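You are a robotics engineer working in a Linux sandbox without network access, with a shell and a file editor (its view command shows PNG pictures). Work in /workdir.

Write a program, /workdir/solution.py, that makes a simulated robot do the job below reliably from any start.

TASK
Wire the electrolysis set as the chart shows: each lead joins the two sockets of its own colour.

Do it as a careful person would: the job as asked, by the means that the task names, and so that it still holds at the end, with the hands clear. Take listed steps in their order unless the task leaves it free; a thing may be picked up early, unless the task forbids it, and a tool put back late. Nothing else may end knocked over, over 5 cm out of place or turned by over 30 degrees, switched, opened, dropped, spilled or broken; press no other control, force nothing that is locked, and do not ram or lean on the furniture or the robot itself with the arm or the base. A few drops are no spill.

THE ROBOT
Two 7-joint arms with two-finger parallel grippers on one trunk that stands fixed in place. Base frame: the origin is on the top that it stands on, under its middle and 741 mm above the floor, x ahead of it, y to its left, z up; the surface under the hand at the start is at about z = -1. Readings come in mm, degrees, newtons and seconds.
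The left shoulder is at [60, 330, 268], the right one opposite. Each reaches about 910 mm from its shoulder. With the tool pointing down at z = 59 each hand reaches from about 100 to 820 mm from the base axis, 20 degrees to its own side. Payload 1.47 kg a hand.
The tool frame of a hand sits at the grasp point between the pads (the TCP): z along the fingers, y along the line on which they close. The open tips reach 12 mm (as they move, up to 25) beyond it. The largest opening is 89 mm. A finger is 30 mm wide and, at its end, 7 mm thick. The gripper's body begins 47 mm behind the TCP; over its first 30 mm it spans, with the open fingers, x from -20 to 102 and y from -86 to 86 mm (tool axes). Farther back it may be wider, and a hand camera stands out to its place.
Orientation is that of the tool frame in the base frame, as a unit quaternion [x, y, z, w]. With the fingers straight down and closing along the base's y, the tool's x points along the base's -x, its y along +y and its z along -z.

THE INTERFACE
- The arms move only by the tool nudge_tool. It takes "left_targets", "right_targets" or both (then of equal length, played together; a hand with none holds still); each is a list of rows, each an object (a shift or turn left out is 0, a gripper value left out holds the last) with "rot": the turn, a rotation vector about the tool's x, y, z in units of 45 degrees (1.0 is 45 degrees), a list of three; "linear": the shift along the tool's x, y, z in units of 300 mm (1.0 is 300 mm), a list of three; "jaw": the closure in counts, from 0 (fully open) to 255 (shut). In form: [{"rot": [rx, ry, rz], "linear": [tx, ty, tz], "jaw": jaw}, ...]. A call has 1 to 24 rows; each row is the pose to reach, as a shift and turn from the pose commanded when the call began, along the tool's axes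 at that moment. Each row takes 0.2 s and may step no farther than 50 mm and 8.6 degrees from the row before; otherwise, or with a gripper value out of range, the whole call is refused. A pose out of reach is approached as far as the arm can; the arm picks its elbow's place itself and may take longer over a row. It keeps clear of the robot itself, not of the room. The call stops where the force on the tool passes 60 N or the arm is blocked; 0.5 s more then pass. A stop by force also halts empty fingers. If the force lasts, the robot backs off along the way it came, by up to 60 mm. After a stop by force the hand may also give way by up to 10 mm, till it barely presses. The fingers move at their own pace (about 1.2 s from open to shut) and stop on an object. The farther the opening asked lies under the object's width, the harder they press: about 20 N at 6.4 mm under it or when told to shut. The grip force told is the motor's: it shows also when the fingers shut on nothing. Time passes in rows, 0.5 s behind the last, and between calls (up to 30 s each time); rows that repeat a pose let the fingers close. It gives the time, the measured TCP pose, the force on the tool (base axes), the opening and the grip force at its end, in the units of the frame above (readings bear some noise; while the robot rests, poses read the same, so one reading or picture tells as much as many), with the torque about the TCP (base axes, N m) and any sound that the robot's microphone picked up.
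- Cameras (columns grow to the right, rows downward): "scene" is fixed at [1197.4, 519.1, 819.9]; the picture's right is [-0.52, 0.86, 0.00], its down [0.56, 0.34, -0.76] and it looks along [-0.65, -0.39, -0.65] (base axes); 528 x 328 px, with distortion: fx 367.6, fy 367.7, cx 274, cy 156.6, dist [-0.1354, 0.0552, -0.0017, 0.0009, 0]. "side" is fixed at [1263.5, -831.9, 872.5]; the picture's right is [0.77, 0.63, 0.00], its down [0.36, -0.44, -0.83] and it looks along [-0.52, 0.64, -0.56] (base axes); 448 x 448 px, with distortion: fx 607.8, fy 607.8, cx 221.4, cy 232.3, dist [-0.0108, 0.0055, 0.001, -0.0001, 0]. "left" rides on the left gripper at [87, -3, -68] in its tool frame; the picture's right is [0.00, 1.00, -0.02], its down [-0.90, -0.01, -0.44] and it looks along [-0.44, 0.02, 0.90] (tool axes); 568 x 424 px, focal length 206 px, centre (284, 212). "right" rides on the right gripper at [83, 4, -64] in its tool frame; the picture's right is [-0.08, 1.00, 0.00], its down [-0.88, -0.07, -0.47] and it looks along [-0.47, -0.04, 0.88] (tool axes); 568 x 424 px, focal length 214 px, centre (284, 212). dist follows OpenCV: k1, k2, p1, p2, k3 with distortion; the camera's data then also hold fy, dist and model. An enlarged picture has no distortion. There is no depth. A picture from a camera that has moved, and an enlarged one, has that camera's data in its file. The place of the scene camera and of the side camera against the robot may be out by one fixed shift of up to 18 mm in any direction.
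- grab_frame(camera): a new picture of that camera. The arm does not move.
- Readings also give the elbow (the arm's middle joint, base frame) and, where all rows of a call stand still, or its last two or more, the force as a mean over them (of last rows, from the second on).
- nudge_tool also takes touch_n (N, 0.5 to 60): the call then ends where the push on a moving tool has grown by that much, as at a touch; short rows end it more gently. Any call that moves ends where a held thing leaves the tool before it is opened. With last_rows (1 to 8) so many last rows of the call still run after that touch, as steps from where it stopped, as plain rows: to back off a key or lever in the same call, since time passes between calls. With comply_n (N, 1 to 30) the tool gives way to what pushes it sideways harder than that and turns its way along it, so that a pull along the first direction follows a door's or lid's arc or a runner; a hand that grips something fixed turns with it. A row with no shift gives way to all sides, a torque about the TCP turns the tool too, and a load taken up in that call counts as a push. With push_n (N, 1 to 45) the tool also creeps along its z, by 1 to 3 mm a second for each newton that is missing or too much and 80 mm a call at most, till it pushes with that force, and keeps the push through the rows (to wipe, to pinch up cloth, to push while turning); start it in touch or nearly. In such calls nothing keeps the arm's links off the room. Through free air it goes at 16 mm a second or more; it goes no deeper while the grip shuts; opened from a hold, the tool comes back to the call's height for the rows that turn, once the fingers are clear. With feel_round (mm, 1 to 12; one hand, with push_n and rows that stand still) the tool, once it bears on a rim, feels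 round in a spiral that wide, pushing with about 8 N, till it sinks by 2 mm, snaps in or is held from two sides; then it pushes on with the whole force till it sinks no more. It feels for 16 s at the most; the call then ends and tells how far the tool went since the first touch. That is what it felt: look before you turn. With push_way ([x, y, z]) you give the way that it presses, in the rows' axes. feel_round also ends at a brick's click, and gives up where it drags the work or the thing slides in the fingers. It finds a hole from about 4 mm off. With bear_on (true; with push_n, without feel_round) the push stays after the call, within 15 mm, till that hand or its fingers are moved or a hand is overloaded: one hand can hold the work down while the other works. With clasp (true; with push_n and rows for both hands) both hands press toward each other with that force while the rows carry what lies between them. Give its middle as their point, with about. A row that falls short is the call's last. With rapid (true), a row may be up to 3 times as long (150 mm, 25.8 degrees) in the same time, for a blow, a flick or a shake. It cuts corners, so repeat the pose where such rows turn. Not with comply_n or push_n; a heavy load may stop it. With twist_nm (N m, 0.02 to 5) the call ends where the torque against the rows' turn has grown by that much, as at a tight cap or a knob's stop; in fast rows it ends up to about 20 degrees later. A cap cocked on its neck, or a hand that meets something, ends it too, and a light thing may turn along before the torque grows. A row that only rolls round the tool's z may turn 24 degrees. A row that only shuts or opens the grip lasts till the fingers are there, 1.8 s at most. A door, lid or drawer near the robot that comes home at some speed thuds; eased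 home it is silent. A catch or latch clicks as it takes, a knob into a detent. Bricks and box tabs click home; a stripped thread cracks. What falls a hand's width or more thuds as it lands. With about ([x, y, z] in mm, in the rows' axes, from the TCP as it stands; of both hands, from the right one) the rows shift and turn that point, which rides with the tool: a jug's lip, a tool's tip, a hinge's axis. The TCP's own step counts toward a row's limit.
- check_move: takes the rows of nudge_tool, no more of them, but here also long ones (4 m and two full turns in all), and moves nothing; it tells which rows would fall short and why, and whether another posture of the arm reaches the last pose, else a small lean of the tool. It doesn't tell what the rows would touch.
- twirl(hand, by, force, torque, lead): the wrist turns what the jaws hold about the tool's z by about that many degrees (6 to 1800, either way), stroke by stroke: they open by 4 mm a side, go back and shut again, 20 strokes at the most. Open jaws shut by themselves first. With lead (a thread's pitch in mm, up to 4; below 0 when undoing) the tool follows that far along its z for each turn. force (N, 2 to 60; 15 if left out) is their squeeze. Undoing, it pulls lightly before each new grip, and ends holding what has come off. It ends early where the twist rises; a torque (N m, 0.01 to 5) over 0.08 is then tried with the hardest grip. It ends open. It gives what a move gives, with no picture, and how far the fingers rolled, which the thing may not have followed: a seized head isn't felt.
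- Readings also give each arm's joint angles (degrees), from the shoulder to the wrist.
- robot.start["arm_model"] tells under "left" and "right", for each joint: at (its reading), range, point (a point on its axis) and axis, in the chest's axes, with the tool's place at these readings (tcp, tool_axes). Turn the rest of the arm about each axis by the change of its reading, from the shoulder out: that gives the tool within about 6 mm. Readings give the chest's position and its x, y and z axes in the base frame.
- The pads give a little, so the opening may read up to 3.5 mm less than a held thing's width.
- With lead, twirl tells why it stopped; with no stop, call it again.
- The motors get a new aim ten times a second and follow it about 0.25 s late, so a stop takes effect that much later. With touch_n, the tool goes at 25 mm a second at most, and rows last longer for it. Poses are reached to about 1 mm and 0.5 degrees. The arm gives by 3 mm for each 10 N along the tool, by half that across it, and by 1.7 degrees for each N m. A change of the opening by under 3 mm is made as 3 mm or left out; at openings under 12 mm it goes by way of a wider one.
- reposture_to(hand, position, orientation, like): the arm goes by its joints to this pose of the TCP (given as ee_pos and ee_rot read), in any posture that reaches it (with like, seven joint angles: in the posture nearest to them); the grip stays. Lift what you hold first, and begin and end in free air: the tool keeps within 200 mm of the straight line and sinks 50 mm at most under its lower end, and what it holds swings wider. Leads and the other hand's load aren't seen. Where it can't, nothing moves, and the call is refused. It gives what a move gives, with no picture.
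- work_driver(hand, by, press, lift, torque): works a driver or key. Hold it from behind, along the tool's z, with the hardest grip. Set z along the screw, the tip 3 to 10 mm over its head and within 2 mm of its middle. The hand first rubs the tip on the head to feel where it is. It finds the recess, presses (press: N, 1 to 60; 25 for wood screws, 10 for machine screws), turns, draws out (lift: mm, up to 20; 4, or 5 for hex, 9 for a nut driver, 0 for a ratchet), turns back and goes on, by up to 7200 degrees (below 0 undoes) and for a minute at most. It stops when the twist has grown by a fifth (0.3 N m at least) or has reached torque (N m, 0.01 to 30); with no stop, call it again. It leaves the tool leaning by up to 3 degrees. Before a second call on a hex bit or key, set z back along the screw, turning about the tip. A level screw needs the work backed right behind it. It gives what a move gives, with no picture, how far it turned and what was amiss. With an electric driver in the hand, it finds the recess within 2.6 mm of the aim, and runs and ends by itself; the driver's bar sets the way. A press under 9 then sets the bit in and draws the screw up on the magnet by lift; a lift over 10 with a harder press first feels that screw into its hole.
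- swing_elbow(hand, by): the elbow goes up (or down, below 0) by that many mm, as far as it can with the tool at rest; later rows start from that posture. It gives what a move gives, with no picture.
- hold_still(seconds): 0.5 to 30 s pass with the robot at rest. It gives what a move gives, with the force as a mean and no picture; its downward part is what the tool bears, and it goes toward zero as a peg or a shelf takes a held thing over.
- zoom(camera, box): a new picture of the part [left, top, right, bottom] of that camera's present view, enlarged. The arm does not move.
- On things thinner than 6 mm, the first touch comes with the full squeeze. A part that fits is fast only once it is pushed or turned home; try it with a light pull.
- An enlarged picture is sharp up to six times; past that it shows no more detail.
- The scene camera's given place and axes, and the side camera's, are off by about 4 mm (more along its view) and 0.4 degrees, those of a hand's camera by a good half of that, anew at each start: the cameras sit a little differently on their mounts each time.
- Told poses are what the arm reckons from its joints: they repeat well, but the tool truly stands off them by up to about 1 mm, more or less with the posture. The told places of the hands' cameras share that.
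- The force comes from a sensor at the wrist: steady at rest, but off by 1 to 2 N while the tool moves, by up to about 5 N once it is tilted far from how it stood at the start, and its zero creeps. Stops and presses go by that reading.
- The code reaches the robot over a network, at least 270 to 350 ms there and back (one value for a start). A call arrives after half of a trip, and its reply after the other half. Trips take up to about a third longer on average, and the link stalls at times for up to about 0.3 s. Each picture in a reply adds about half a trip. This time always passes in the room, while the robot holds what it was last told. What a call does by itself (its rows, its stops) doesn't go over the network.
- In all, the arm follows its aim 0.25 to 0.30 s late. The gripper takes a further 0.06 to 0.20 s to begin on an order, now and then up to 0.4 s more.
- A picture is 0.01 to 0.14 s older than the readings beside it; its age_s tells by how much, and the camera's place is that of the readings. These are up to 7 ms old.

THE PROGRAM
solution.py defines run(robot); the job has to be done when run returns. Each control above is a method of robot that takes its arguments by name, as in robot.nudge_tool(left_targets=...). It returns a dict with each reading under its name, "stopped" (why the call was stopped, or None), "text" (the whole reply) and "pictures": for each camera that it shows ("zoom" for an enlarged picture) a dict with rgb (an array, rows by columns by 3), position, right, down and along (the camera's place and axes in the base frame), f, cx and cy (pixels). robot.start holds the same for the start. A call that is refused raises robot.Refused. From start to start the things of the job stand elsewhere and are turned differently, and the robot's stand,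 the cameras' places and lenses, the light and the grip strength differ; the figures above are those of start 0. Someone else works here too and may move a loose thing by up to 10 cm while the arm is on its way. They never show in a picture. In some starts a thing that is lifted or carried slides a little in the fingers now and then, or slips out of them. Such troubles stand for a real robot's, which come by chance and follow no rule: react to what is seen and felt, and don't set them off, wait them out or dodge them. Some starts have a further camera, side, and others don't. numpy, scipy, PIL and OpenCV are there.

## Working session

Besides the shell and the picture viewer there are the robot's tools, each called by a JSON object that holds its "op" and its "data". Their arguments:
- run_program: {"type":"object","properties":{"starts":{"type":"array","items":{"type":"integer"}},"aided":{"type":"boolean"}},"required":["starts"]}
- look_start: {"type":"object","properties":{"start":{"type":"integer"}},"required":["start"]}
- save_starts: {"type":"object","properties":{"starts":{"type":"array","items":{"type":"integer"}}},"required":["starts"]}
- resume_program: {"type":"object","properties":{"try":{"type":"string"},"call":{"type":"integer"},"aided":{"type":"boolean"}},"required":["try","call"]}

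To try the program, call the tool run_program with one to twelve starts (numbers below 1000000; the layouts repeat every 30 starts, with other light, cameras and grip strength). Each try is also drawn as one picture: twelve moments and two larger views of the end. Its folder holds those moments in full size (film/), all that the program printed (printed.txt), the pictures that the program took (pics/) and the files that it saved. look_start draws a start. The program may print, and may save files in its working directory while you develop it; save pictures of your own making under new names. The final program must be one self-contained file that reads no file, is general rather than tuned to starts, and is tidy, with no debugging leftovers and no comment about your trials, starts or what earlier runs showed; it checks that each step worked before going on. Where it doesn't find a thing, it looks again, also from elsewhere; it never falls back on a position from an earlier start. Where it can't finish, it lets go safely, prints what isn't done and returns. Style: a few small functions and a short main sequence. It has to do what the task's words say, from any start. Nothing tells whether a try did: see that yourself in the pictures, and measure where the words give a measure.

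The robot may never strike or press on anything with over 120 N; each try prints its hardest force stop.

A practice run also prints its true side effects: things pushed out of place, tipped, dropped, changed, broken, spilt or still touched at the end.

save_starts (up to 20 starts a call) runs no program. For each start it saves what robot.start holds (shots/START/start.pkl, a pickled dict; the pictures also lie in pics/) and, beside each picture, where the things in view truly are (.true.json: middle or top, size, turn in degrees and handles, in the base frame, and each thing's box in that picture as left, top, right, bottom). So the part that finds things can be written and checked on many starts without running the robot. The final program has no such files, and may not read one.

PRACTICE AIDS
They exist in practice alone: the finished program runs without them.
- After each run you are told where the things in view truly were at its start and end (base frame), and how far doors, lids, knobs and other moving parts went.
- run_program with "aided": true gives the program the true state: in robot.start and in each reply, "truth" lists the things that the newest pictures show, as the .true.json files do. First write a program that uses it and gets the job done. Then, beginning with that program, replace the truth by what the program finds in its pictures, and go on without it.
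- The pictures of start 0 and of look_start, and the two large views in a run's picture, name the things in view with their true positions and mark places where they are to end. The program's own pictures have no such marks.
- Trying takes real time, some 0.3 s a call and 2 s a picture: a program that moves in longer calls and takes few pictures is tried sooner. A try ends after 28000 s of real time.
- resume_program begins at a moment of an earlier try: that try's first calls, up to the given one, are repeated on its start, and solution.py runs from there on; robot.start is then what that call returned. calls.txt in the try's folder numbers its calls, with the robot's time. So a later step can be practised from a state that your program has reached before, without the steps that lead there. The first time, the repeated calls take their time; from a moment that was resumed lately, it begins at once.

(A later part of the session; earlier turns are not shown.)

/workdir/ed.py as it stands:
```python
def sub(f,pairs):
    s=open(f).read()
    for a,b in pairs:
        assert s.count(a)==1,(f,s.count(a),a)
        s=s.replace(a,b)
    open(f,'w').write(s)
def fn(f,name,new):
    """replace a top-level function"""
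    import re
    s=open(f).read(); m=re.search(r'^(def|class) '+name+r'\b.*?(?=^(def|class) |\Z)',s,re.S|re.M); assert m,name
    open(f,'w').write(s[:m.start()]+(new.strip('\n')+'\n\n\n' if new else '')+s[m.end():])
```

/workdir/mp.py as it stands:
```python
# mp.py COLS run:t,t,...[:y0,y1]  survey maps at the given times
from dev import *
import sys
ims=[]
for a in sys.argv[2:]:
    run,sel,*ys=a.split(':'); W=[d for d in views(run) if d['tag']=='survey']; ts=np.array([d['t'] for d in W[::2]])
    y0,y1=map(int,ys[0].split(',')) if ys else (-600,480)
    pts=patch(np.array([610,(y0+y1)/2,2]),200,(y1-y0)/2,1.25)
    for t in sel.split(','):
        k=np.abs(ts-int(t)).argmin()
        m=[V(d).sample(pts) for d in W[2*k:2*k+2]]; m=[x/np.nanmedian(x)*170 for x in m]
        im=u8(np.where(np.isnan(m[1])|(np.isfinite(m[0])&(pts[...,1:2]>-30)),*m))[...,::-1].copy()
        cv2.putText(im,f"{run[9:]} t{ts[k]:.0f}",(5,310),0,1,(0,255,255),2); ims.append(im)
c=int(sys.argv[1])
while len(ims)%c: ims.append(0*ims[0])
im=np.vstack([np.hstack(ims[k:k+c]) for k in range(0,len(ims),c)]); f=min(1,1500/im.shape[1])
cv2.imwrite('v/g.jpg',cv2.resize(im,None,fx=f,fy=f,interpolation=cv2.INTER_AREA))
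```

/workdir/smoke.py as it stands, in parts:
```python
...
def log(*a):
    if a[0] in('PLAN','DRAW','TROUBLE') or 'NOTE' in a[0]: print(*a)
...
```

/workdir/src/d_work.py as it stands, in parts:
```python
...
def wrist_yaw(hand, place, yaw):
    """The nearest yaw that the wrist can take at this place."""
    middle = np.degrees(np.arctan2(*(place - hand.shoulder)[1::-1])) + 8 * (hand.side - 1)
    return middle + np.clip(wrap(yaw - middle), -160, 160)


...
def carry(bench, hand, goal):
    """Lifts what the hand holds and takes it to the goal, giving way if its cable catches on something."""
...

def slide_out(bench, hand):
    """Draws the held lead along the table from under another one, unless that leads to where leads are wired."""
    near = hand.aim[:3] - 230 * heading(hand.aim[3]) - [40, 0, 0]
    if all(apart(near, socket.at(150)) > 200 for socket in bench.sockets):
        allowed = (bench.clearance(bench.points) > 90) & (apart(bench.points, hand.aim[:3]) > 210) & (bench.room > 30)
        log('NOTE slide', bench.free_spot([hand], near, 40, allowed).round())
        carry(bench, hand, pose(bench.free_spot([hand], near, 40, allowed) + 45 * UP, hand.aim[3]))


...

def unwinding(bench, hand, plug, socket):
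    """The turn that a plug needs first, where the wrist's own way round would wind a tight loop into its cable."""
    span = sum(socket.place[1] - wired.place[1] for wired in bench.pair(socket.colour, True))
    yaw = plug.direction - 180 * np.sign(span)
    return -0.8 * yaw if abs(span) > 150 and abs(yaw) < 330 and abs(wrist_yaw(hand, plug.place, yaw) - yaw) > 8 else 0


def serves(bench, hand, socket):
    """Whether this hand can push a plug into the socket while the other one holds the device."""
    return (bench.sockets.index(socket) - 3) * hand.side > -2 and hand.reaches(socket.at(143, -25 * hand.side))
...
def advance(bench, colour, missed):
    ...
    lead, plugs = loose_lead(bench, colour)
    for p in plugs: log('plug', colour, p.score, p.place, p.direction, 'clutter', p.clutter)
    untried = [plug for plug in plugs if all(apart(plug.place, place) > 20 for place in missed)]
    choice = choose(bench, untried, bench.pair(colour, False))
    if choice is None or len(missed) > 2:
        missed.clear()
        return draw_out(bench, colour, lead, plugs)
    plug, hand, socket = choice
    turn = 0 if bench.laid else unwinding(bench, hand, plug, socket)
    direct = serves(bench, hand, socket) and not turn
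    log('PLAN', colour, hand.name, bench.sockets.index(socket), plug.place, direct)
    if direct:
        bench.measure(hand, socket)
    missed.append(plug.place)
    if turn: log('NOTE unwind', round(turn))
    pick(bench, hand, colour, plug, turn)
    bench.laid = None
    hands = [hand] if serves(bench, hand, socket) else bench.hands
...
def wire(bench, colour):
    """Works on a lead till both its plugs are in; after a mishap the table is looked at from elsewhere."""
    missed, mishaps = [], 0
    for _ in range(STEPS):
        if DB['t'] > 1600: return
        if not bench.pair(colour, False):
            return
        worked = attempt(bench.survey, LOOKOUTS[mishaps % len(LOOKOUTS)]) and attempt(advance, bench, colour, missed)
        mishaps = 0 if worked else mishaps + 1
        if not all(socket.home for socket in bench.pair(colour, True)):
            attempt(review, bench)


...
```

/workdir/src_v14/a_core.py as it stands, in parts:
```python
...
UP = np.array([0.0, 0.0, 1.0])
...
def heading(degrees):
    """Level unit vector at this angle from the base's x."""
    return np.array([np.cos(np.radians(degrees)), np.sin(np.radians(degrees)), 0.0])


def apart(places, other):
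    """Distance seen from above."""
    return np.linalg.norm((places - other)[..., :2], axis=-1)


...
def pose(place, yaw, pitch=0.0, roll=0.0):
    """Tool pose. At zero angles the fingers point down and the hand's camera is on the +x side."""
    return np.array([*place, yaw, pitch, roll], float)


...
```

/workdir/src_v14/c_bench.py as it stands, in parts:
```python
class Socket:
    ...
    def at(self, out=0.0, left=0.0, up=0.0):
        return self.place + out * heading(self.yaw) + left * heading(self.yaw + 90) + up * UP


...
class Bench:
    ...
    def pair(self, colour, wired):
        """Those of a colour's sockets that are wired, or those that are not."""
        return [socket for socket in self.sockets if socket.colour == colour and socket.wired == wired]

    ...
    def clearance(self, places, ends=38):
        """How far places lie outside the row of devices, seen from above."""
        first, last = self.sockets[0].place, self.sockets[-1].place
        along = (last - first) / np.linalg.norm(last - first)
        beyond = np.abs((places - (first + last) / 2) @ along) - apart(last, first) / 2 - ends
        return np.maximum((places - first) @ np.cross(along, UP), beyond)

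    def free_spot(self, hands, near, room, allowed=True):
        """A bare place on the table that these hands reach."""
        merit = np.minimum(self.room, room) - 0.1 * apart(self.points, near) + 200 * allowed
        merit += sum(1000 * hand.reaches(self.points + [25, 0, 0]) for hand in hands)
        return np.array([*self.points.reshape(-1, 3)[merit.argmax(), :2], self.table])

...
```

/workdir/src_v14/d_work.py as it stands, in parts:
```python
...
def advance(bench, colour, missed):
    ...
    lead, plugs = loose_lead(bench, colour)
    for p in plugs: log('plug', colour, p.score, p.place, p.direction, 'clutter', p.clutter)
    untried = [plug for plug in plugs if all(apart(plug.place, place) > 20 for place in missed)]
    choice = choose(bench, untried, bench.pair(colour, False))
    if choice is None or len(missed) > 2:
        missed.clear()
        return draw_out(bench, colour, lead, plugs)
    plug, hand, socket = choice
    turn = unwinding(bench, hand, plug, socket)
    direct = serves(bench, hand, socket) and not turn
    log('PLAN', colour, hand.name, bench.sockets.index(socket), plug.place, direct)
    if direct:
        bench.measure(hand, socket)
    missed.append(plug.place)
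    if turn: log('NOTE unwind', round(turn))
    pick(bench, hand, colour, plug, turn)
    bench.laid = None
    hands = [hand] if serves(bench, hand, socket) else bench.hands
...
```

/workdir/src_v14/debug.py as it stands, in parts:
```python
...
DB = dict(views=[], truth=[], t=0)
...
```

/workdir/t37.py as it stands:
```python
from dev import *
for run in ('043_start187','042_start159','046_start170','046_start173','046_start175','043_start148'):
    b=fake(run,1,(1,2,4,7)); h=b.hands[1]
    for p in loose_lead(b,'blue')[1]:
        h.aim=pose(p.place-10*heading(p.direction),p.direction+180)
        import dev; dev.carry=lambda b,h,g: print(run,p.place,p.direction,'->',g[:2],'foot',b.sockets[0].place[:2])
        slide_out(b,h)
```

View /workdir/v/g.jpg

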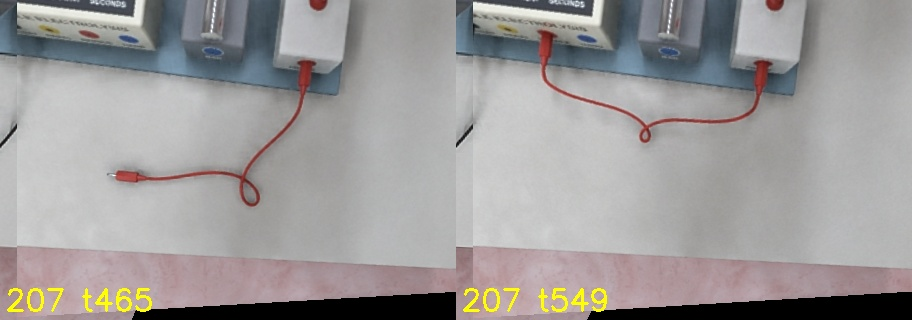

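```bash
cd /workdir && python3 - <<'E'
from ed import *
fn('src/d_work.py','slide_out','''def slide_out(bench, hand):
    """Draws the held lead along the table from under another one, if that takes it away from the sockets."""
    near = hand.aim[:3] - 230 * heading(hand.aim[3]) - [40, 0, 0]
    if all(apart(near, socket.at(150)) > 200 for socket in bench.sockets):
        spot = bench.free_spot([hand], near, 40, bench.clearance(bench.points) > 90)
        log('NOTE slide', spot.round())
        carry(bench, hand, pose(spot + 45 * UP, hand.aim[3]))
''')
fn('src/d_work.py','unwinding','''def unwinding(bench, hand, plug, socket):
    """The turn that a plug needs first, where the wrist's own way round would wind a new loop into its cable.

    A loop that is already closed is left alone, since turning may pull it tight."""
    span = sum(socket.place[1] - wired.place[1] for wired in bench.pair(socket.colour, True))
    yaw = plug.direction - 180 * np.sign(span)
    winds = abs(span) > 150 and abs(yaw) < 330 and abs(wrist_yaw(hand, plug.place, yaw) - yaw) > 8
    return -0.8 * yaw if winds and not bench.laid else 0
''')
sub('src/d_work.py', [("    turn = 0 if bench.laid else unwinding(bench, hand, plug, socket)\n","    turn = unwinding(bench, hand, plug, socket)\n"),
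("        if DB['t'] > 1600: return\n","        if DB['t'] > 2000: return\n")])
E
python3 t37.py | head -4; sh mk.sh && python3 smoke.py 032_start64 2>&1 | tail -1; cp -r src src_v15
```

```text
043_start187 [ 531.25 -432.5    -0.6 ] -140.0 -> [ 398.75 -573.75] foot [ 431. -280.]
043_start187 [ 470.  -412.5   -0.6] 230.0 -> [ 398.75 -581.25] foot [ 431. -280.]
042_start159 [ 481.25 -410.     -1.  ] 280.0 -> [ 480.   -621.25] foot [ 425. -277.]
042_start159 [ 521.25 -403.75   -1.  ] -80.0 -> [ 520. -620.] foot [ 425. -277.]
True
```

{"op": "run_program", "data": {"starts": [238,268,235,230,217,219,237,223,232,236,227,267]}}

```text
start 238: the program ran to its end; ended at 872 s after 410 calls; force stops 0; side effects: none; picture: runs/051_start238/film.png
truly, at the start (base frame, mm): red lead middle [632.0, 259.0, 0.0]; red plug middle [609.0, 155.0, 2.0], turned -22.0 degrees; red plug middle [572.0, 169.0, 2.0], turned -22.0 degrees; yellow lead middle [601.0, -212.0, 2.0]; yellow plug middle [691.0, -254.0, 2.0], turned -159.0 degrees; yellow plug middle [621.0, -351.0, 2.0], turned -174.0 degrees; blue lead middle [584.0, -246.0, 0.0]; blue plug middle [569.0, -360.0, 2.0], turned 14.0 degrees; blue plug middle [580.0, -324.0, 4.0], turned -173.0 degrees; black lead middle [663.0, 326.0, -1.0]; black plug middle [662.0, 204.0, 2.0], turned 167.0 degrees; black plug middle [560.0, 275.0, 2.0], turned 157.0 degrees; battery block middle [422.0, -111.0, 36.0], turned 91.0 degrees; foot switch middle [424.0, -219.0, 37.0], turned 91.0 degrees; hand electrode middle [418.0, 223.0, 42.0], turned 91.0 degrees; wiring chart middle [212.0, 9.0, 122.0], turned 81.0 degrees
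truly, at the end (base frame, mm): red lead middle [547.0, 207.0, 15.0]; red plug middle [474.0, 80.0, 38.0], turned -91.0 degrees; red plug middle [471.0, 331.0, 38.0], turned -92.0 degrees; yellow lead middle [558.0, -90.0, 24.0]; yellow plug middle [473.0, -220.0, 38.0], turned 92.0 degrees; yellow plug middle [468.0, 33.0, 38.0], turned -91.0 degrees; blue lead middle [566.0, 157.0, 19.0]; blue plug middle [475.0, 224.0, 38.0], turned 94.0 degrees; blue plug middle [474.0, 126.0, 38.0], turned -89.0 degrees; black lead middle [577.0, -58.0, 15.0]; black plug middle [480.0, -113.0, 37.0], turned 102.0 degrees; black plug middle [478.0, -14.0, 38.0], turned -179.0 degrees; hand electrode middle [416.0, 223.0, 42.0], turned 91.0 degrees; foot switch middle [422.0, -220.0, 37.0], turned 90.0 degrees; needle dock middle [412.0, 331.0, 65.0], turned 90.0 degrees; electrolysis unit middle [415.0, 55.0, 47.0], turned 91.0 degrees
truly, parts that move: teal mailer front wall turns from 90 (shut) to 0 (open) degrees: 0 at the start, 0 to 0 on the way, 0 at the end
All four leads are plugged in.

start 268: the program ran to its end; ended at 921 s after 437 calls; force stops 0; side effects: none; picture: runs/051_start268/film.png
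truly, at the start (base frame, mm): red lead middle [632.0, 259.0, 0.0]; red plug middle [609.0, 155.0, 2.0], turned -22.0 degrees; red plug middle [572.0, 169.0, 2.0], turned -22.0 degrees; yellow lead middle [602.0, -210.0, 2.0]; yellow plug middle [689.0, -253.0, 2.0], turned -162.0 degrees; yellow plug middle [621.0, -351.0, 2.0], turned -175.0 degrees; blue lead middle [582.0, -251.0, 0.0]; blue plug middle [563.0, -360.0, 2.0], turned 17.0 degrees; blue plug middle [585.0, -336.0, 2.0], turned -63.0 degrees; black lead middle [662.0, 327.0, -1.0]; black plug middle [662.0, 204.0, 2.0], turned 169.0 degrees; black plug middle [559.0, 276.0, 2.0], turned 154.0 degrees; foot switch middle [424.0, -219.0, 37.0], turned 91.0 degrees; hand electrode middle [418.0, 223.0, 42.0], turned 91.0 degrees; battery block middle [422.0, -111.0, 36.0], turned 91.0 degrees; electrolysis unit middle [420.0, 56.0, 47.0], turned 91.0 degrees
truly, at the end (base frame, mm): red lead middle [547.0, 210.0, 16.0]; red plug middle [473.0, 82.0, 38.0], turned -89.0 degrees; red plug middle [472.0, 333.0, 38.0], turned -91.0 degrees; yellow lead middle [556.0, -88.0, 25.0]; yellow plug middle [473.0, -219.0, 38.0], turned 92.0 degrees; yellow plug middle [467.0, 35.0, 38.0], turned -91.0 degrees; blue lead middle [572.0, 183.0, 20.0]; blue plug middle [472.0, 128.0, 38.0], turned -88.0 degrees; blue plug middle [472.0, 224.0, 38.0], turned -93.0 degrees; black lead middle [575.0, -58.0, 16.0]; black plug middle [475.0, -114.0, 38.0], turned 97.0 degrees; black plug middle [478.0, -11.0, 38.0], turned -172.0 degrees; hand electrode middle [413.0, 223.0, 42.0], turned 91.0 degrees; foot switch middle [422.0, -220.0, 37.0], turned 91.0 degrees; needle dock middle [413.0, 332.0, 65.0], turned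 91.0 degrees; electrolysis unit middle [415.0, 57.0, 47.0], turned 92.0 degrees
truly, parts that move: teal mailer right front ear turns from 90 (shut) to 0 (open) degrees: -0 at the start, -0 to -0 on the way, -0 at the end
All four leads are plugged in.

start 235: the program ran to its end; ended at 1013 s after 465 calls; force stops 0; side effects: none; picture: runs/051_start235/film.png
truly, at the start (base frame, mm): red lead middle [483.0, 264.0, -4.0]; red plug middle [561.0, 193.0, -1.0], turned -136.0 degrees; red plug middle [530.0, 167.0, -1.0], turned 39.0 degrees; yellow lead middle [600.0, -238.0, -2.0]; yellow plug middle [660.0, -341.0, -1.0], turned -135.0 degrees; yellow plug middle [667.0, -307.0, -1.0], turned 105.0 degrees; blue lead middle [557.0, -232.0, -4.0]; blue plug middle [584.0, -315.0, -1.0], turned 159.0 degrees; blue plug middle [541.0, -349.0, -1.0], turned -13.0 degrees; black lead middle [486.0, 338.0, -4.0]; black plug middle [513.0, 237.0, -1.0], turned 11.0 degrees; black plug middle [473.0, 233.0, 3.0], turned -96.0 degrees; hand electrode middle [351.0, 234.0, 39.0], turned 95.0 degrees; electrolysis unit middle [366.0, 70.0, 44.0], turned 95.0 degrees; wiring chart middle [183.0, 9.0, 122.0], turned 92.0 degrees; needle dock middle [341.0, 340.0, 62.0], turned 95.0 degrees
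truly, at the end (base frame, mm): red lead middle [482.0, 229.0, 12.0]; red plug middle [417.0, 99.0, 35.0], turned 100.0 degrees; red plug middle [395.0, 346.0, 35.0], turned -89.0 degrees; yellow lead middle [514.0, -63.0, 19.0]; yellow plug middle [441.0, -197.0, 35.0], turned -97.0 degrees; yellow plug middle [414.0, 51.0, 35.0], turned -86.0 degrees; blue lead middle [507.0, 211.0, 14.0]; blue plug middle [412.0, 145.0, 35.0], turned 96.0 degrees; blue plug middle [407.0, 239.0, 35.0], turned -88.0 degrees; black lead middle [532.0, -35.0, 11.0]; black plug middle [441.0, -92.0, 34.0], turned 114.0 degrees; black plug middle [429.0, 6.0, 35.0], turned -85.0 degrees; foot switch middle [388.0, -202.0, 34.0], turned 95.0 degrees; hand electrode middle [348.0, 234.0, 39.0], turned 96.0 degrees; electrolysis unit middle [360.0, 69.0, 44.0], turned 96.0 degrees; needle dock middle [336.0, 340.0, 62.0], turned 96.0 degrees
truly, parts that move: teal mailer front wall turns from 90 (shut) to 0 (open) degrees: 0 at the start, 0 to 0 on the way, 0 at the end; teal mailer left front ear turns from 90 (shut) to 0 (open) degrees: -0 at the start, -0 to -0 on the way, -0 at the end
Setback: the blue plug sat badly in the fingers
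All four leads are plugged in.

start 230: the program ran to its end; ended at 917 s after 432 calls; force stops 0; side effects: none; picture: runs/051_start230/film.png
truly, at the start (base frame, mm): red lead middle [612.0, 150.0, -5.0]; red plug middle [672.0, 64.0, -3.0], turned -152.0 degrees; red plug middle [636.0, 46.0, -3.0], turned 22.0 degrees; yellow lead middle [564.0, -410.0, -5.0]; yellow plug middle [540.0, -514.0, -3.0], turned -37.0 degrees; yellow plug middle [486.0, -507.0, -3.0], turned -34.0 degrees; blue lead middle [633.0, -359.0, -6.0]; blue plug middle [621.0, -474.0, -3.0], turned 157.0 degrees; blue plug middle [558.0, -431.0, -3.0], turned -27.0 degrees; black lead middle [566.0, 147.0, -6.0]; black plug middle [541.0, 85.0, -3.0], turned -28.0 degrees; black plug middle [554.0, 23.0, -3.0], turned -17.0 degrees; hand electrode middle [424.0, 70.0, 37.0], turned 93.0 degrees; electrolysis unit middle [433.0, -89.0, 42.0], turned 93.0 degrees; needle dock middle [419.0, 174.0, 59.0], turned 93.0 degrees; electrolysis board middle [439.0, -88.0, -6.0], turned 93.0 degrees
truly, at the end (base frame, mm): red lead middle [558.0, 58.0, 12.0]; red plug middle [473.0, 176.0, 32.0], turned 90.0 degrees; red plug middle [484.0, -66.0, 32.0], turned 86.0 degrees; yellow lead middle [577.0, -226.0, 16.0]; yellow plug middle [477.0, -113.0, 32.0], turned -86.0 degrees; yellow plug middle [496.0, -349.0, 33.0], turned 96.0 degrees; blue lead middle [578.0, 42.0, 23.0]; blue plug middle [483.0, -20.0, 32.0], turned 87.0 degrees; blue plug middle [480.0, 74.0, 32.0], turned -88.0 degrees; black lead middle [591.0, -204.0, 9.0]; black plug middle [499.0, -246.0, 32.0], turned 105.0 degrees; black plug middle [489.0, -159.0, 32.0], turned -104.0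 degrees; battery block middle [437.0, -249.0, 31.0], turned 92.0 degrees; foot switch middle [444.0, -352.0, 32.0], turned 93.0 degrees; needle dock middle [414.0, 173.0, 59.0], turned 93.0 degrees; hand electrode middle [422.0, 70.0, 37.0], turned 94.0 degrees
All four leads are plugged in.

start 217: the program ran to its end; ended at 842 s after 407 calls; force stops 0; side effects: none; picture: runs/051_start217/film.png
truly, at the start (base frame, mm): red lead middle [645.0, 255.0, -2.0]; red plug middle [611.0, 145.0, 1.0], turned 154.0 degrees; red plug middle [601.0, 176.0, 1.0], turned -9.0 degrees; yellow lead middle [624.0, -344.0, -1.0]; yellow plug middle [678.0, -452.0, 1.0], turned -168.0 degrees; yellow plug middle [607.0, -459.0, 1.0], turned -164.0 degrees; blue lead middle [561.0, -337.0, -2.0]; blue plug middle [532.0, -432.0, 1.0], turned 133.0 degrees; blue plug middle [469.0, -410.0, 1.0], turned -44.0 degrees; black lead middle [558.0, 218.0, -3.0]; black plug middle [575.0, 138.0, 1.0], turned -20.0 degrees; black plug middle [555.0, 100.0, 1.0], turned -105.0 degrees; hand electrode middle [388.0, 154.0, 41.0], turned 89.0 degrees; battery block middle [385.0, -173.0, 36.0], turned 89.0 degrees; electrolysis unit middle [386.0, -10.0, 46.0], turned 89.0 degrees; wiring chart middle [177.0, 52.0, 123.0], turned 85.0 degrees
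truly, at the end (base frame, mm): red lead middle [523.0, 136.0, 15.0]; red plug middle [442.0, 14.0, 37.0], turned 94.0 degrees; red plug middle [448.0, 258.0, 37.0], turned -95.0 degrees; yellow lead middle [523.0, -158.0, 22.0]; yellow plug middle [432.0, -280.0, 37.0], turned 91.0 degrees; yellow plug middle [435.0, -34.0, 37.0], turned 91.0 degrees; blue lead middle [544.0, 103.0, 15.0]; blue plug middle [443.0, 61.0, 37.0], turned 90.0 degrees; blue plug middle [444.0, 153.0, 37.0], turned -96.0 degrees; black lead middle [542.0, -130.0, 14.0]; black plug middle [445.0, -175.0, 37.0], turned 108.0 degrees; black plug middle [444.0, -81.0, 37.0], turned -131.0 degrees; needle dock middle [388.0, 259.0, 65.0], turned 89.0 degrees; foot switch middle [380.0, -279.0, 36.0], turned 89.0 degrees; hand electrode middle [384.0, 154.0, 41.0], turned 90.0 degrees; battery block middle [382.0, -174.0, 36.0], turned 89.0 degrees
truly, parts that move: teal mailer front wall turns from 90 (shut) to 0 (open) degrees: -0 at the start, -0 to -0 on the way, -0 at the end; teal mailer left front ear turns from 90 (shut) to 0 (open) degrees: -0 at the start, -0 to -0 on the way, -0 at the end
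All four leads are plugged in.

start 219: the program ran to its end; ended at 935 s after 425 calls; force stops 0; side effects: none; picture: runs/051_start219/film.png
truly, at the start (base frame, mm): red lead middle [588.0, 197.0, -1.0]; red plug middle [636.0, 114.0, -1.0], turned -180.0 degrees; red plug middle [586.0, 99.0, -1.0], turned 21.0 degrees; yellow lead middle [549.0, -306.0, -3.0]; yellow plug middle [611.0, -415.0, -1.0], turned -158.0 degrees; yellow plug middle [549.0, -414.0, -1.0], turned -179.0 degrees; blue lead middle [486.0, -304.0, -4.0]; blue plug middle [522.0, -404.0, -1.0], turned -170.0 degrees; blue plug middle [481.0, -410.0, -1.0], turned 7.0 degrees; black lead middle [579.0, 322.0, -5.0]; black plug middle [576.0, 218.0, -1.0], turned -1.0 degrees; black plug middle [541.0, 224.0, -1.0], turned -15.0 degrees; foot switch middle [378.0, -272.0, 34.0], turned 85.0 degrees; battery block middle [388.0, -164.0, 33.0], turned 85.0 degrees; hand electrode middle [417.0, 170.0, 39.0], turned 85.0 degrees; electrolysis unit middle [402.0, 3.0, 44.0], turned 85.0 degrees
truly, at the end (base frame, mm): red lead middle [547.0, 142.0, 14.0]; red plug middle [485.0, 273.0, 35.0], turned -98.0 degrees; red plug middle [458.0, 24.0, 35.0], turned -96.0 degrees; yellow lead middle [524.0, -155.0, 22.0]; yellow plug middle [429.0, -277.0, 35.0], turned 79.0 degrees; yellow plug middle [447.0, -23.0, 35.0], turned -95.0 degrees; blue lead middle [567.0, 111.0, 13.0]; blue plug middle [461.0, 70.0, 35.0], turned 91.0 degrees; blue plug middle [473.0, 166.0, 35.0], turned -96.0 degrees; black lead middle [547.0, -132.0, 12.0]; black plug middle [445.0, -170.0, 34.0], turned -97.0 degrees; black plug middle [453.0, -70.0, 35.0], turned 89.0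 degrees; needle dock middle [426.0, 279.0, 62.0], turned 85.0 degrees; hand electrode middle [414.0, 171.0, 39.0], turned 85.0 degrees; foot switch middle [378.0, -272.0, 34.0], turned 84.0 degrees; battery block middle [383.0, -164.0, 33.0], turned 84.0 degrees
truly, parts that move: teal mailer left front ear turns from 90 (shut) to 0 (open) degrees: -0 at the start, -0 to -0 on the way, -0 at the end
All four leads are plugged in.

start 237: the program ran to its end; ended at 920 s after 436 calls; force stops 0; side effects: none; picture: runs/051_start237/film.png
truly, at the start (base frame, mm): red lead middle [621.0, 362.0, 3.0]; red plug middle [690.0, 278.0, 5.0], turned -168.0 degrees; red plug middle [650.0, 263.0, 5.0], turned 25.0 degrees; yellow lead middle [624.0, -245.0, 2.0]; yellow plug middle [659.0, -361.0, 5.0], turned -24.0 degrees; yellow plug middle [602.0, -351.0, 5.0], turned -11.0 degrees; blue lead middle [503.0, -209.0, 3.0]; blue plug middle [562.0, -294.0, 5.0], turned -137.0 degrees; blue plug middle [525.0, -312.0, 5.0], turned 25.0 degrees; black lead middle [654.0, 303.0, 3.0]; black plug middle [646.0, 204.0, 8.0], turned 137.0 degrees; black plug middle [611.0, 216.0, 5.0], turned -177.0 degrees; hand electrode middle [441.0, 224.0, 44.0], turned 83.0 degrees; needle dock middle [454.0, 329.0, 66.0], turned 83.0 degrees; battery block middle [400.0, -101.0, 39.0], turned 83.0 degrees; foot switch middle [387.0, -206.0, 39.0], turned 83.0 degrees
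truly, at the end (base frame, mm): red lead middle [551.0, 193.0, 28.0]; red plug middle [510.0, 322.0, 40.0], turned 84.0 degrees; red plug middle [477.0, 77.0, 40.0], turned -101.0 degrees; yellow lead middle [535.0, -98.0, 22.0]; yellow plug middle [435.0, -213.0, 40.0], turned 80.0 degrees; yellow plug middle [463.0, 33.0, 40.0], turned 84.0 degrees; blue lead middle [586.0, 148.0, 20.0]; blue plug middle [482.0, 122.0, 40.0], turned -98.0 degrees; blue plug middle [497.0, 217.0, 40.0], turned -101.0 degrees; black lead middle [552.0, -83.0, 14.0]; black plug middle [457.0, -109.0, 40.0], turned 86.0 degrees; black plug middle [469.0, -13.0, 40.0], turned 93.0 degrees; hand electrode middle [439.0, 224.0, 44.0], turned 83.0 degrees; needle dock middle [454.0, 330.0, 66.0], turned 83.0 degrees; foot switch middle [386.0, -206.0, 39.0], turned 82.0 degrees; electrolysis unit middle [417.0, 62.0, 49.0], turned 83.0 degrees
Setback: the red plug sat badly in the fingers
All four leads are plugged in.

start 223: the program ran to its end; ended at 930 s after 430 calls; force stops 0; side effects: none; picture: runs/051_start223/film.png
truly, at the start (base frame, mm): red lead middle [613.0, 105.0, -5.0]; red plug middle [573.0, 32.0, -2.0], turned 17.0 degrees; red plug middle [586.0, 2.0, -3.0], turned -72.0 degrees; yellow lead middle [656.0, -424.0, -7.0]; yellow plug middle [677.0, -546.0, -3.0], turned -24.0 degrees; yellow plug middle [624.0, -522.0, -3.0], turned 0.0 degrees; blue lead middle [545.0, -434.0, -5.0]; blue plug middle [500.0, -535.0, -3.0], turned -23.0 degrees; blue plug middle [527.0, -523.0, -3.0], turned -19.0 degrees; black lead middle [586.0, 176.0, -6.0]; black plug middle [655.0, 93.0, -3.0], turned 159.0 degrees; black plug middle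 [608.0, 76.0, -3.0], turned 161.0 degrees; battery block middle [393.0, -246.0, 30.0], turned 88.0 degrees; wiring chart middle [202.0, 2.0, 114.0], turned 90.0 degrees; electrolysis unit middle [399.0, -89.0, 41.0], turned 88.0 degrees; foot switch middle [389.0, -348.0, 31.0], turned 88.0 degrees
truly, at the end (base frame, mm): red lead middle [512.0, 47.0, 19.0]; red plug middle [448.0, -70.0, 32.0], turned 98.0 degrees; red plug middle [462.0, 167.0, 32.0], turned -103.0 degrees; yellow lead middle [528.0, -233.0, 16.0]; yellow plug middle [436.0, -350.0, 32.0], turned 94.0 degrees; yellow plug middle [439.0, -115.0, 32.0], turned -94.0 degrees; blue lead middle [551.0, 25.0, 22.0]; blue plug middle [450.0, -26.0, 32.0], turned 85.0 degrees; blue plug middle [459.0, 67.0, 32.0], turned -93.0 degrees; black lead middle [545.0, -207.0, 9.0]; black plug middle [449.0, -249.0, 31.0], turned -163.0 degrees; black plug middle [445.0, -160.0, 32.0], turned -99.0 degrees; battery block middle [390.0, -246.0, 30.0], turned 87.0 degrees; needle dock middle [406.0, 170.0, 58.0], turned 87.0 degrees; foot switch middle [386.0, -348.0, 31.0], turned 88.0 degrees; hand electrode middle [403.0, 68.0, 36.0], turned 88.0 degrees
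truly, parts that move: teal mailer right front ear turns from 90 (shut) to 0 (open) degrees: -0 at the start, -0 to -0 on the way, -0 at the end; teal mailer right inner wall turns from 90 (shut) to 0 (open) degrees: 0 at the start, 0 to 0 on the way, 0 at the end
All four leads are plugged in.

start 232: the program ran to its end; ended at 1033 s after 494 calls; force stops 0; side effects: none; picture: runs/051_start232/film.png
truly, at the start (base frame, mm): red lead middle [591.0, 375.0, -4.0]; red plug middle [655.0, 282.0, -1.0], turned -164.0 degrees; red plug middle [551.0, 261.0, -1.0], turned -2.0 degrees; yellow lead middle [686.0, -227.0, -5.0]; yellow plug middle [687.0, -360.0, -1.0], turned -33.0 degrees; yellow plug middle [631.0, -309.0, -1.0], turned -18.0 degrees; blue lead middle [561.0, -207.0, -4.0]; blue plug middle [557.0, -311.0, -1.0], turned 170.0 degrees; blue plug middle [539.0, -308.0, -1.0], turned -7.0 degrees; black lead middle [647.0, 247.0, -4.0]; black plug middle [643.0, 134.0, -1.0], turned -26.0 degrees; black plug middle [548.0, 185.0, -1.0], turned -58.0 degrees; hand electrode middle [397.0, 193.0, 40.0], turned 93.0 degrees; needle dock middle [392.0, 302.0, 63.0], turned 93.0 degrees; electrolysis unit middle [404.0, 25.0, 45.0], turned 93.0 degrees; wiring chart middle [227.0, 63.0, 119.0], turned 93.0 degrees
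truly, at the end (base frame, mm): red lead middle [528.0, 183.0, 14.0]; red plug middle [457.0, 52.0, 35.0], turned 97.0 degrees; red plug middle [448.0, 305.0, 35.0], turned -90.0 degrees; yellow lead middle [547.0, -115.0, 23.0]; yellow plug middle [467.0, -249.0, 36.0], turned 91.0 degrees; yellow plug middle [452.0, 4.0, 36.0], turned 95.0 degrees; blue lead middle [554.0, 160.0, 24.0]; blue plug middle [455.0, 100.0, 36.0], turned -87.0 degrees; blue plug middle [454.0, 196.0, 35.0], turned -89.0 degrees; black lead middle [564.0, -91.0, 13.0]; black plug middle [469.0, -145.0, 35.0], turned -89.0 degrees; black plug middle [464.0, -43.0, 35.0], turned -101.0 degrees; foot switch middle [415.0, -251.0, 35.0], turned 92.0 degrees; hand electrode middle [394.0, 193.0, 40.0], turned 93.0 degrees; needle dock middle [387.0, 302.0, 63.0], turned 93.0 degrees; battery block middle [406.0, -144.0, 34.0], turned 89.0 degrees
Setback: there was no room for the fingers round a plug
Setback: a lead caught on something or slipped out of the fingers
All four leads are plugged in.

start 236: the program ran to its end; ended at 954 s after 457 calls; force stops 0; side effects: none; picture: runs/051_start236/film.png
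truly, at the start (base frame, mm): red lead middle [545.0, 254.0, -1.0]; red plug middle [602.0, 167.0, 2.0], turned -154.0 degrees; red plug middle [566.0, 147.0, 2.0], turned 25.0 degrees; yellow lead middle [664.0, -238.0, -1.0]; yellow plug middle [676.0, -345.0, 2.0], turned -17.0 degrees; yellow plug middle [581.0, -341.0, 2.0], turned -34.0 degrees; blue lead middle [473.0, -263.0, 0.0]; blue plug middle [529.0, -354.0, 3.0], turned 38.0 degrees; blue plug middle [490.0, -370.0, 2.0], turned 12.0 degrees; black lead middle [552.0, 305.0, 0.0]; black plug middle [606.0, 216.0, 2.0], turned -174.0 degrees; black plug middle [502.0, 192.0, 2.0], turned 163.0 degrees; battery block middle [405.0, -149.0, 39.0], turned 95.0 degrees; hand electrode middle [381.0, 184.0, 43.0], turned 95.0 degrees; foot switch middle [416.0, -257.0, 40.0], turned 95.0 degrees; wiring chart middle [198.0, 63.0, 128.0], turned 93.0 degrees
truly, at the end (base frame, mm): red lead middle [505.0, 174.0, 16.0]; red plug middle [437.0, 44.0, 37.0], turned 99.0 degrees; red plug middle [421.0, 295.0, 37.0], turned -90.0 degrees; yellow lead middle [527.0, -122.0, 25.0]; yellow plug middle [448.0, -255.0, 38.0], turned -85.0 degrees; yellow plug middle [432.0, -3.0, 38.0], turned -86.0 degrees; blue lead middle [527.0, 142.0, 18.0]; blue plug middle [433.0, 89.0, 38.0], turned -86.0 degrees; blue plug middle [427.0, 188.0, 37.0], turned -86.0 degrees; black lead middle [546.0, -91.0, 16.0]; black plug middle [450.0, -146.0, 37.0], turned 103.0 degrees; black plug middle [445.0, -49.0, 37.0], turned 99.0 degrees; foot switch middle [398.0, -259.0, 37.0], turned 95.0 degrees; hand electrode middle [368.0, 184.0, 42.0], turned 94.0 degrees; needle dock middle [363.0, 291.0, 64.0], turned 94.0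 degrees; battery block middle [389.0, -151.0, 36.0], turned 94.0 degrees
truly, parts that move: teal mailer left inner wall turns from 90 (shut) to 0 (open) degrees: 0 at the start, 0 to 0 on the way, 0 at the end; teal mailer left outer wall turns from 90 (shut) to 0 (open) degrees: -0 at the start, -0 to -0 on the way, -0 at the end
All four leads are plugged in.

start 227: the program ran to its end; ended at 996 s after 469 calls; force stops 0; side effects: none; picture: runs/051_start227/film.png
truly, at the start (base frame, mm): red lead middle [623.0, 222.0, -5.0]; red plug middle [693.0, 138.0, -2.0], turned -153.0 degrees; red plug middle [607.0, 106.0, -2.0], turned 6.0 degrees; yellow lead middle [783.0, -253.0, -11.0]; yellow plug middle [754.0, -353.0, 0.0], turned 160.0 degrees; yellow plug middle [710.0, -347.0, -2.0], turned 151.0 degrees; blue lead middle [567.0, -290.0, -5.0]; blue plug middle [624.0, -381.0, -2.0], turned -153.0 degrees; blue plug middle [586.0, -396.0, -2.0], turned -158.0 degrees; black lead middle [597.0, 346.0, -5.0]; black plug middle [665.0, 256.0, -2.0], turned -156.0 degrees; black plug middle [530.0, 239.0, -2.0], turned -26.0 degrees; hand electrode middle [440.0, 155.0, 38.0], turned 99.0 degrees; needle dock middle [422.0, 262.0, 60.0], turned 99.0 degrees; electrolysis unit middle [467.0, -9.0, 44.0], turned 99.0 degrees; electrolysis board middle [472.0, -9.0, -2.0], turned 99.0 degrees
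truly, at the end (base frame, mm): red lead middle [556.0, 132.0, 13.0]; red plug middle [498.0, -4.0, 33.0], turned 103.0 degrees; red plug middle [464.0, 245.0, 33.0], turned -85.0 degrees; yellow lead middle [603.0, -159.0, 19.0]; yellow plug middle [536.0, -298.0, 33.0], turned 93.0 degrees; yellow plug middle [499.0, -50.0, 33.0], turned 99.0 degrees; blue lead middle [547.0, 127.0, 29.0]; blue plug middle [491.0, 40.0, 33.0], turned -80.0 degrees; blue plug middle [481.0, 139.0, 33.0], turned 99.0 degrees; black lead middle [606.0, -126.0, 14.0]; black plug middle [527.0, -190.0, 33.0], turned 92.0 degrees; black plug middle [515.0, -94.0, 33.0], turned -54.0 degrees; foot switch middle [487.0, -304.0, 32.0], turned 97.0 degrees; battery block middle [468.0, -198.0, 32.0], turned 97.0 degrees; needle dock middle [407.0, 237.0, 59.0], turned 98.0 degrees; hand electrode middle [424.0, 131.0, 37.0], turned 99.0 degrees
truly, parts that move: teal mailer left front ear turns from 90 (shut) to 0 (open) degrees: -0 at the start, -0 to -0 on the way, -0 at the end
All four leads are plugged in.

start 267: the program ran to its end; ended at 1049 s after 486 calls; force stops 0; side effects: none; picture: runs/051_start267/film.png
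truly, at the start (base frame, mm): red lead middle [621.0, 362.0, 3.0]; red plug middle [689.0, 278.0, 5.0], turned -162.0 degrees; red plug middle [650.0, 263.0, 5.0], turned 24.0 degrees; yellow lead middle [623.0, -245.0, 2.0]; yellow plug middle [660.0, -361.0, 5.0], turned -18.0 degrees; yellow plug middle [602.0, -350.0, 5.0], turned -7.0 degrees; blue lead middle [503.0, -209.0, 3.0]; blue plug middle [561.0, -293.0, 5.0], turned -135.0 degrees; blue plug middle [525.0, -312.0, 5.0], turned 25.0 degrees; black lead middle [654.0, 303.0, 3.0]; black plug middle [647.0, 203.0, 8.0], turned 137.0 degrees; black plug middle [612.0, 216.0, 5.0], turned -169.0 degrees; battery block middle [400.0, -101.0, 39.0], turned 83.0 degrees; foot switch middle [387.0, -206.0, 39.0], turned 83.0 degrees; electrolysis unit middle [421.0, 61.0, 49.0], turned 83.0 degrees; wiring chart middle [214.0, 70.0, 128.0], turned 83.0 degrees
truly, at the end (base frame, mm): red lead middle [566.0, 189.0, 20.0]; red plug middle [509.0, 321.0, 40.0], turned -95.0 degrees; red plug middle [467.0, 80.0, 40.0], turned -96.0 degrees; yellow lead middle [522.0, -97.0, 21.0]; yellow plug middle [422.0, -210.0, 40.0], turned 81.0 degrees; yellow plug middle [452.0, 37.0, 40.0], turned -110.0 degrees; blue lead middle [582.0, 159.0, 27.0]; blue plug middle [474.0, 124.0, 40.0], turned -99.0 degrees; blue plug middle [490.0, 217.0, 40.0], turned -99.0 degrees; black lead middle [538.0, -84.0, 14.0]; black plug middle [444.0, -108.0, 40.0], turned 87.0 degrees; black plug middle [455.0, -9.0, 40.0], turned -156.0 degrees; hand electrode middle [433.0, 226.0, 44.0], turned 82.0 degrees; needle dock middle [451.0, 330.0, 66.0], turned 81.0 degrees; foot switch middle [373.0, -203.0, 39.0], turned 82.0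 degrees; electrolysis unit middle [407.0, 67.0, 49.0], turned 80.0 degrees
Setback: the red plug sat badly in the fingers
All four leads are plugged in.
```

```bash
cd /workdir && for s in 232 237 267 235; do echo == $s; grep -v " push \| view " runs/051_start$s/log.txt | grep -B6 -A1 "TROUBLE" | cut -c1-120; done; grep -H "NOTE slide\|NOTE boot\|NOTE pull\|NOTE unwind" runs/051_*/log.txt | cut -c15- | tr '\n' ';'; grep -h " socket \| backed " runs/051_start267/log.txt | cut -c1-60
```

```text
== 232
  163 plug black 0.8 [506.2 -55.   -1.1] -210.0 clutter 0.0
  163 PLAN black right 1 [506.2 -55.   -1.1] True
  170 socket [ 459.9 -139.9   35.1] 2.15 11.45 0 0.95 0.04
  174 fine 0.74 [505.2 -53.   -1.1] 152.0
  180 NOTE land 0 12
  185 NOTE land 24 6
  185 TROUBLE there was no room for the fingers round a plug
  188 plug black 0.76 [490.  -63.8  -1.1] -220.0 clutter 0.12
--
  248 NOTE land 24 1
  251 fine 0.55 [498.   84.3  -1.1] 120.0
  251 NOTE shift -6
  253 fine 0.54 [497.7  84.9  -1.1] 120.0
  253 NOTE shift -3
  256 pinch right [504.   73.4  18.8 -59.9   0.1  -0.2] gap 0 width 13.7
  266 TROUBLE a lead caught on something or slipped out of the fingers
  270 plug black 0.73 [505.   78.8  -1.1] -240.0 clutter 0.02
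== 237
  249 NOTE land -52 0
  252 fine 0.74 [702.6 264.7   5.4] 28.0
  252 NOTE shift -4
  255 pinch left [ 689.1  259.2   25.6 -148.     0.     0.3] gap 0 width 13.0
  255 tail [609.  78.] -1.0
  290 held 0.0 3.54 [-19.5   0.   17.8] 8
  307 TROUBLE the red plug sat badly in the fingers
  311 plug red 0.91 [626.2 316.2   5.4] -230.0 clutter 0.0
== 267
  352 NOTE shift -6
  354 fine 0.74 [698.  265.4   5.6] 32.0
  354 NOTE shift -1
  358 pinch left [ 687.1  260.2   24.4 -147.8    0.     0. ] gap 0 width 12.8
  358 tail [601.  75.] -1.0
  392 held 0.0 2.54 [-17.5   0.   17.8] 5
  409 TROUBLE the red plug sat badly in the fingers
  412 plug red 0.9 [620.  303.8   5.6] 160.0 clutter 0.0
== 235
  526 PLAN blue left 5 [530.  146.2  -1.2] True
  532 socket [404.3 144.3  33.8] 5.99 11.28 0 0.41 0.01
  536 fine 0.91 [528.  147.8  -1.2] 144.0
  546 pinch left [538.7 140.1  19.6 -35.7   5.   -0.2] gap 0 width 13.5
  546 tail [520. 388.] 1.0
  580 held 0.0 3.11 [-22.5   0.   24. ] -16
  598 TROUBLE the blue plug sat badly in the fingers
  602 plug blue 0.88 [538.8 343.8  -1.2] 130.0 clutter 0.0
217/log.txt:  426 NOTE slide [ 399. -574.   -6.];219/log.txt:  498 NOTE slide [ 480. -621.   -8.];230/log.txt:  462 NOTE slide [ 485. -621.  -10.];232/log.txt:   82 NOTE slide [540.  54.  -8.];235/log.txt:  466 NOTE slide [ 462. -519.   -8.];238/log.txt:  428 NOTE slide [ 416. -508.   -5.];268/log.txt:  470 NOTE slide [ 591. -571.   -6.];  147 socket [446.2 -10.   39.1] -8.41 10.8 0 0.86 -0.82
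  214 backed 10.12 0.16 [-0.6  0.  -0.6]
  250 socket [ 434.7 -105.2   39.1] -8.52 10.76 0 0.42 0.35
  292 backed 6.75 0.02 [-0.4  0.   1. ]
  328 socket [495.8 323.3  39. ] -8.31 10.76 0 0.56 -0.93
  419 socket [496.  323.3  39. ] -8.44 10.78 0 0.56 -0.72
  483 backed 9.77 1.06 [-0.9  0.2 -0.6]
  523 socket [458.   78.9  39.1] -8.15 10.82 0 0.53 -0.73
  567 backed 9.88 -0.28 [-0.4  0.  -0.3]
  668 socket [463.3 126.   39.2] -8.04 10.84 0 0.38 -0.4
  733 backed 10.13 0.1 [-0.8  0.7 -0.8]
  772 socket [480.2 218.5  39. ] -8.26 10.79 0 0.31 -0.74
  817 backed 9.91 0.14 [-0.6  0.2 -0.5]
  855 socket [451.9  39.   39.3] -8.72 10.8 0 0.36 0.46
  916 backed 6.8 0.19 [-0.6 -0.5  0.6]
  964 socket [ 419.2 -210.3   39.2] -8.38 10.78 0 0.5 0.42
 1007 backed 6.46 -0.64 [-0.3 -0.7  0.5]
```

```bash
cd /workdir && grep -v " push \| view " runs/051_start267/log.txt | sed -n 3,22p | cut -c1-150; grep -l "free 9" runs/0[345]*/log.txt | cut -c6-18 | tr '\n' ' '; python3 mp.py 2 051_start267:55,125:0,520 051_start232:163,188,215,240:-200,320 2>&1 | tail -1
```

```text
   49 sockets yel[ 435. -212.] bla[ 447. -107.] bla[459. -11.] yel[465.  33.] red[470.  78.] blu[475. 122.] blu[487. 218.] red[500. 323.]
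   49 PLAN blue free 9 [ 558.8 -291.2    2. ] True
   63 fine 0.87 [ 561.8 -293.8    2. ] -52.0
   72 pinch right [ 554.1 -285.1   25.   127.9    0.2   -0.2] gap 0 width 12.8
   85 NOTE 1
   87 NOTE 0
   89 NOTE 0
   91 NOTE 1
   93 NOTE 0
   95 NOTE 0
  130 sockets yel[ 420. -210.] bla[ 435. -105.] bla[449. -10.] yel[455.  35.] red[461.  79.] blu[468. 123.] blu[482. 218.] red[498. 323.]
  138 plug black 0.83 [647.5 201.2   5.6] -80.0 clutter 0.0
  138 plug black 0.8 [612.5 216.2   5.6] 250.0 clutter 0.0
  138 PLAN black left 2 [612.5 216.2   5.6] True
  147 socket [446.2 -10.   39.1] -8.41 10.8 0 0.86 -0.82
  152 fine 0.8 [611.  215.2   5.6] -104.0
  160 pinch left [613.5 225.4  24.7  76.4  -0.1  -0.5] gap 0 width 12.8
  160 tail [ 529. -130.] -1.0
  198 held 0.0 3.24 [-23.2   0.   20.5] 1
  214 backed 10.12 0.16 [-0.6  0.  -0.6]
032_start68/l 034_start77/l 034_start86/l 037_start98/l 038_start128/ 043_start167/ 046_start176/ 051_start227/ 051_start236/ 051_start267/ 
```

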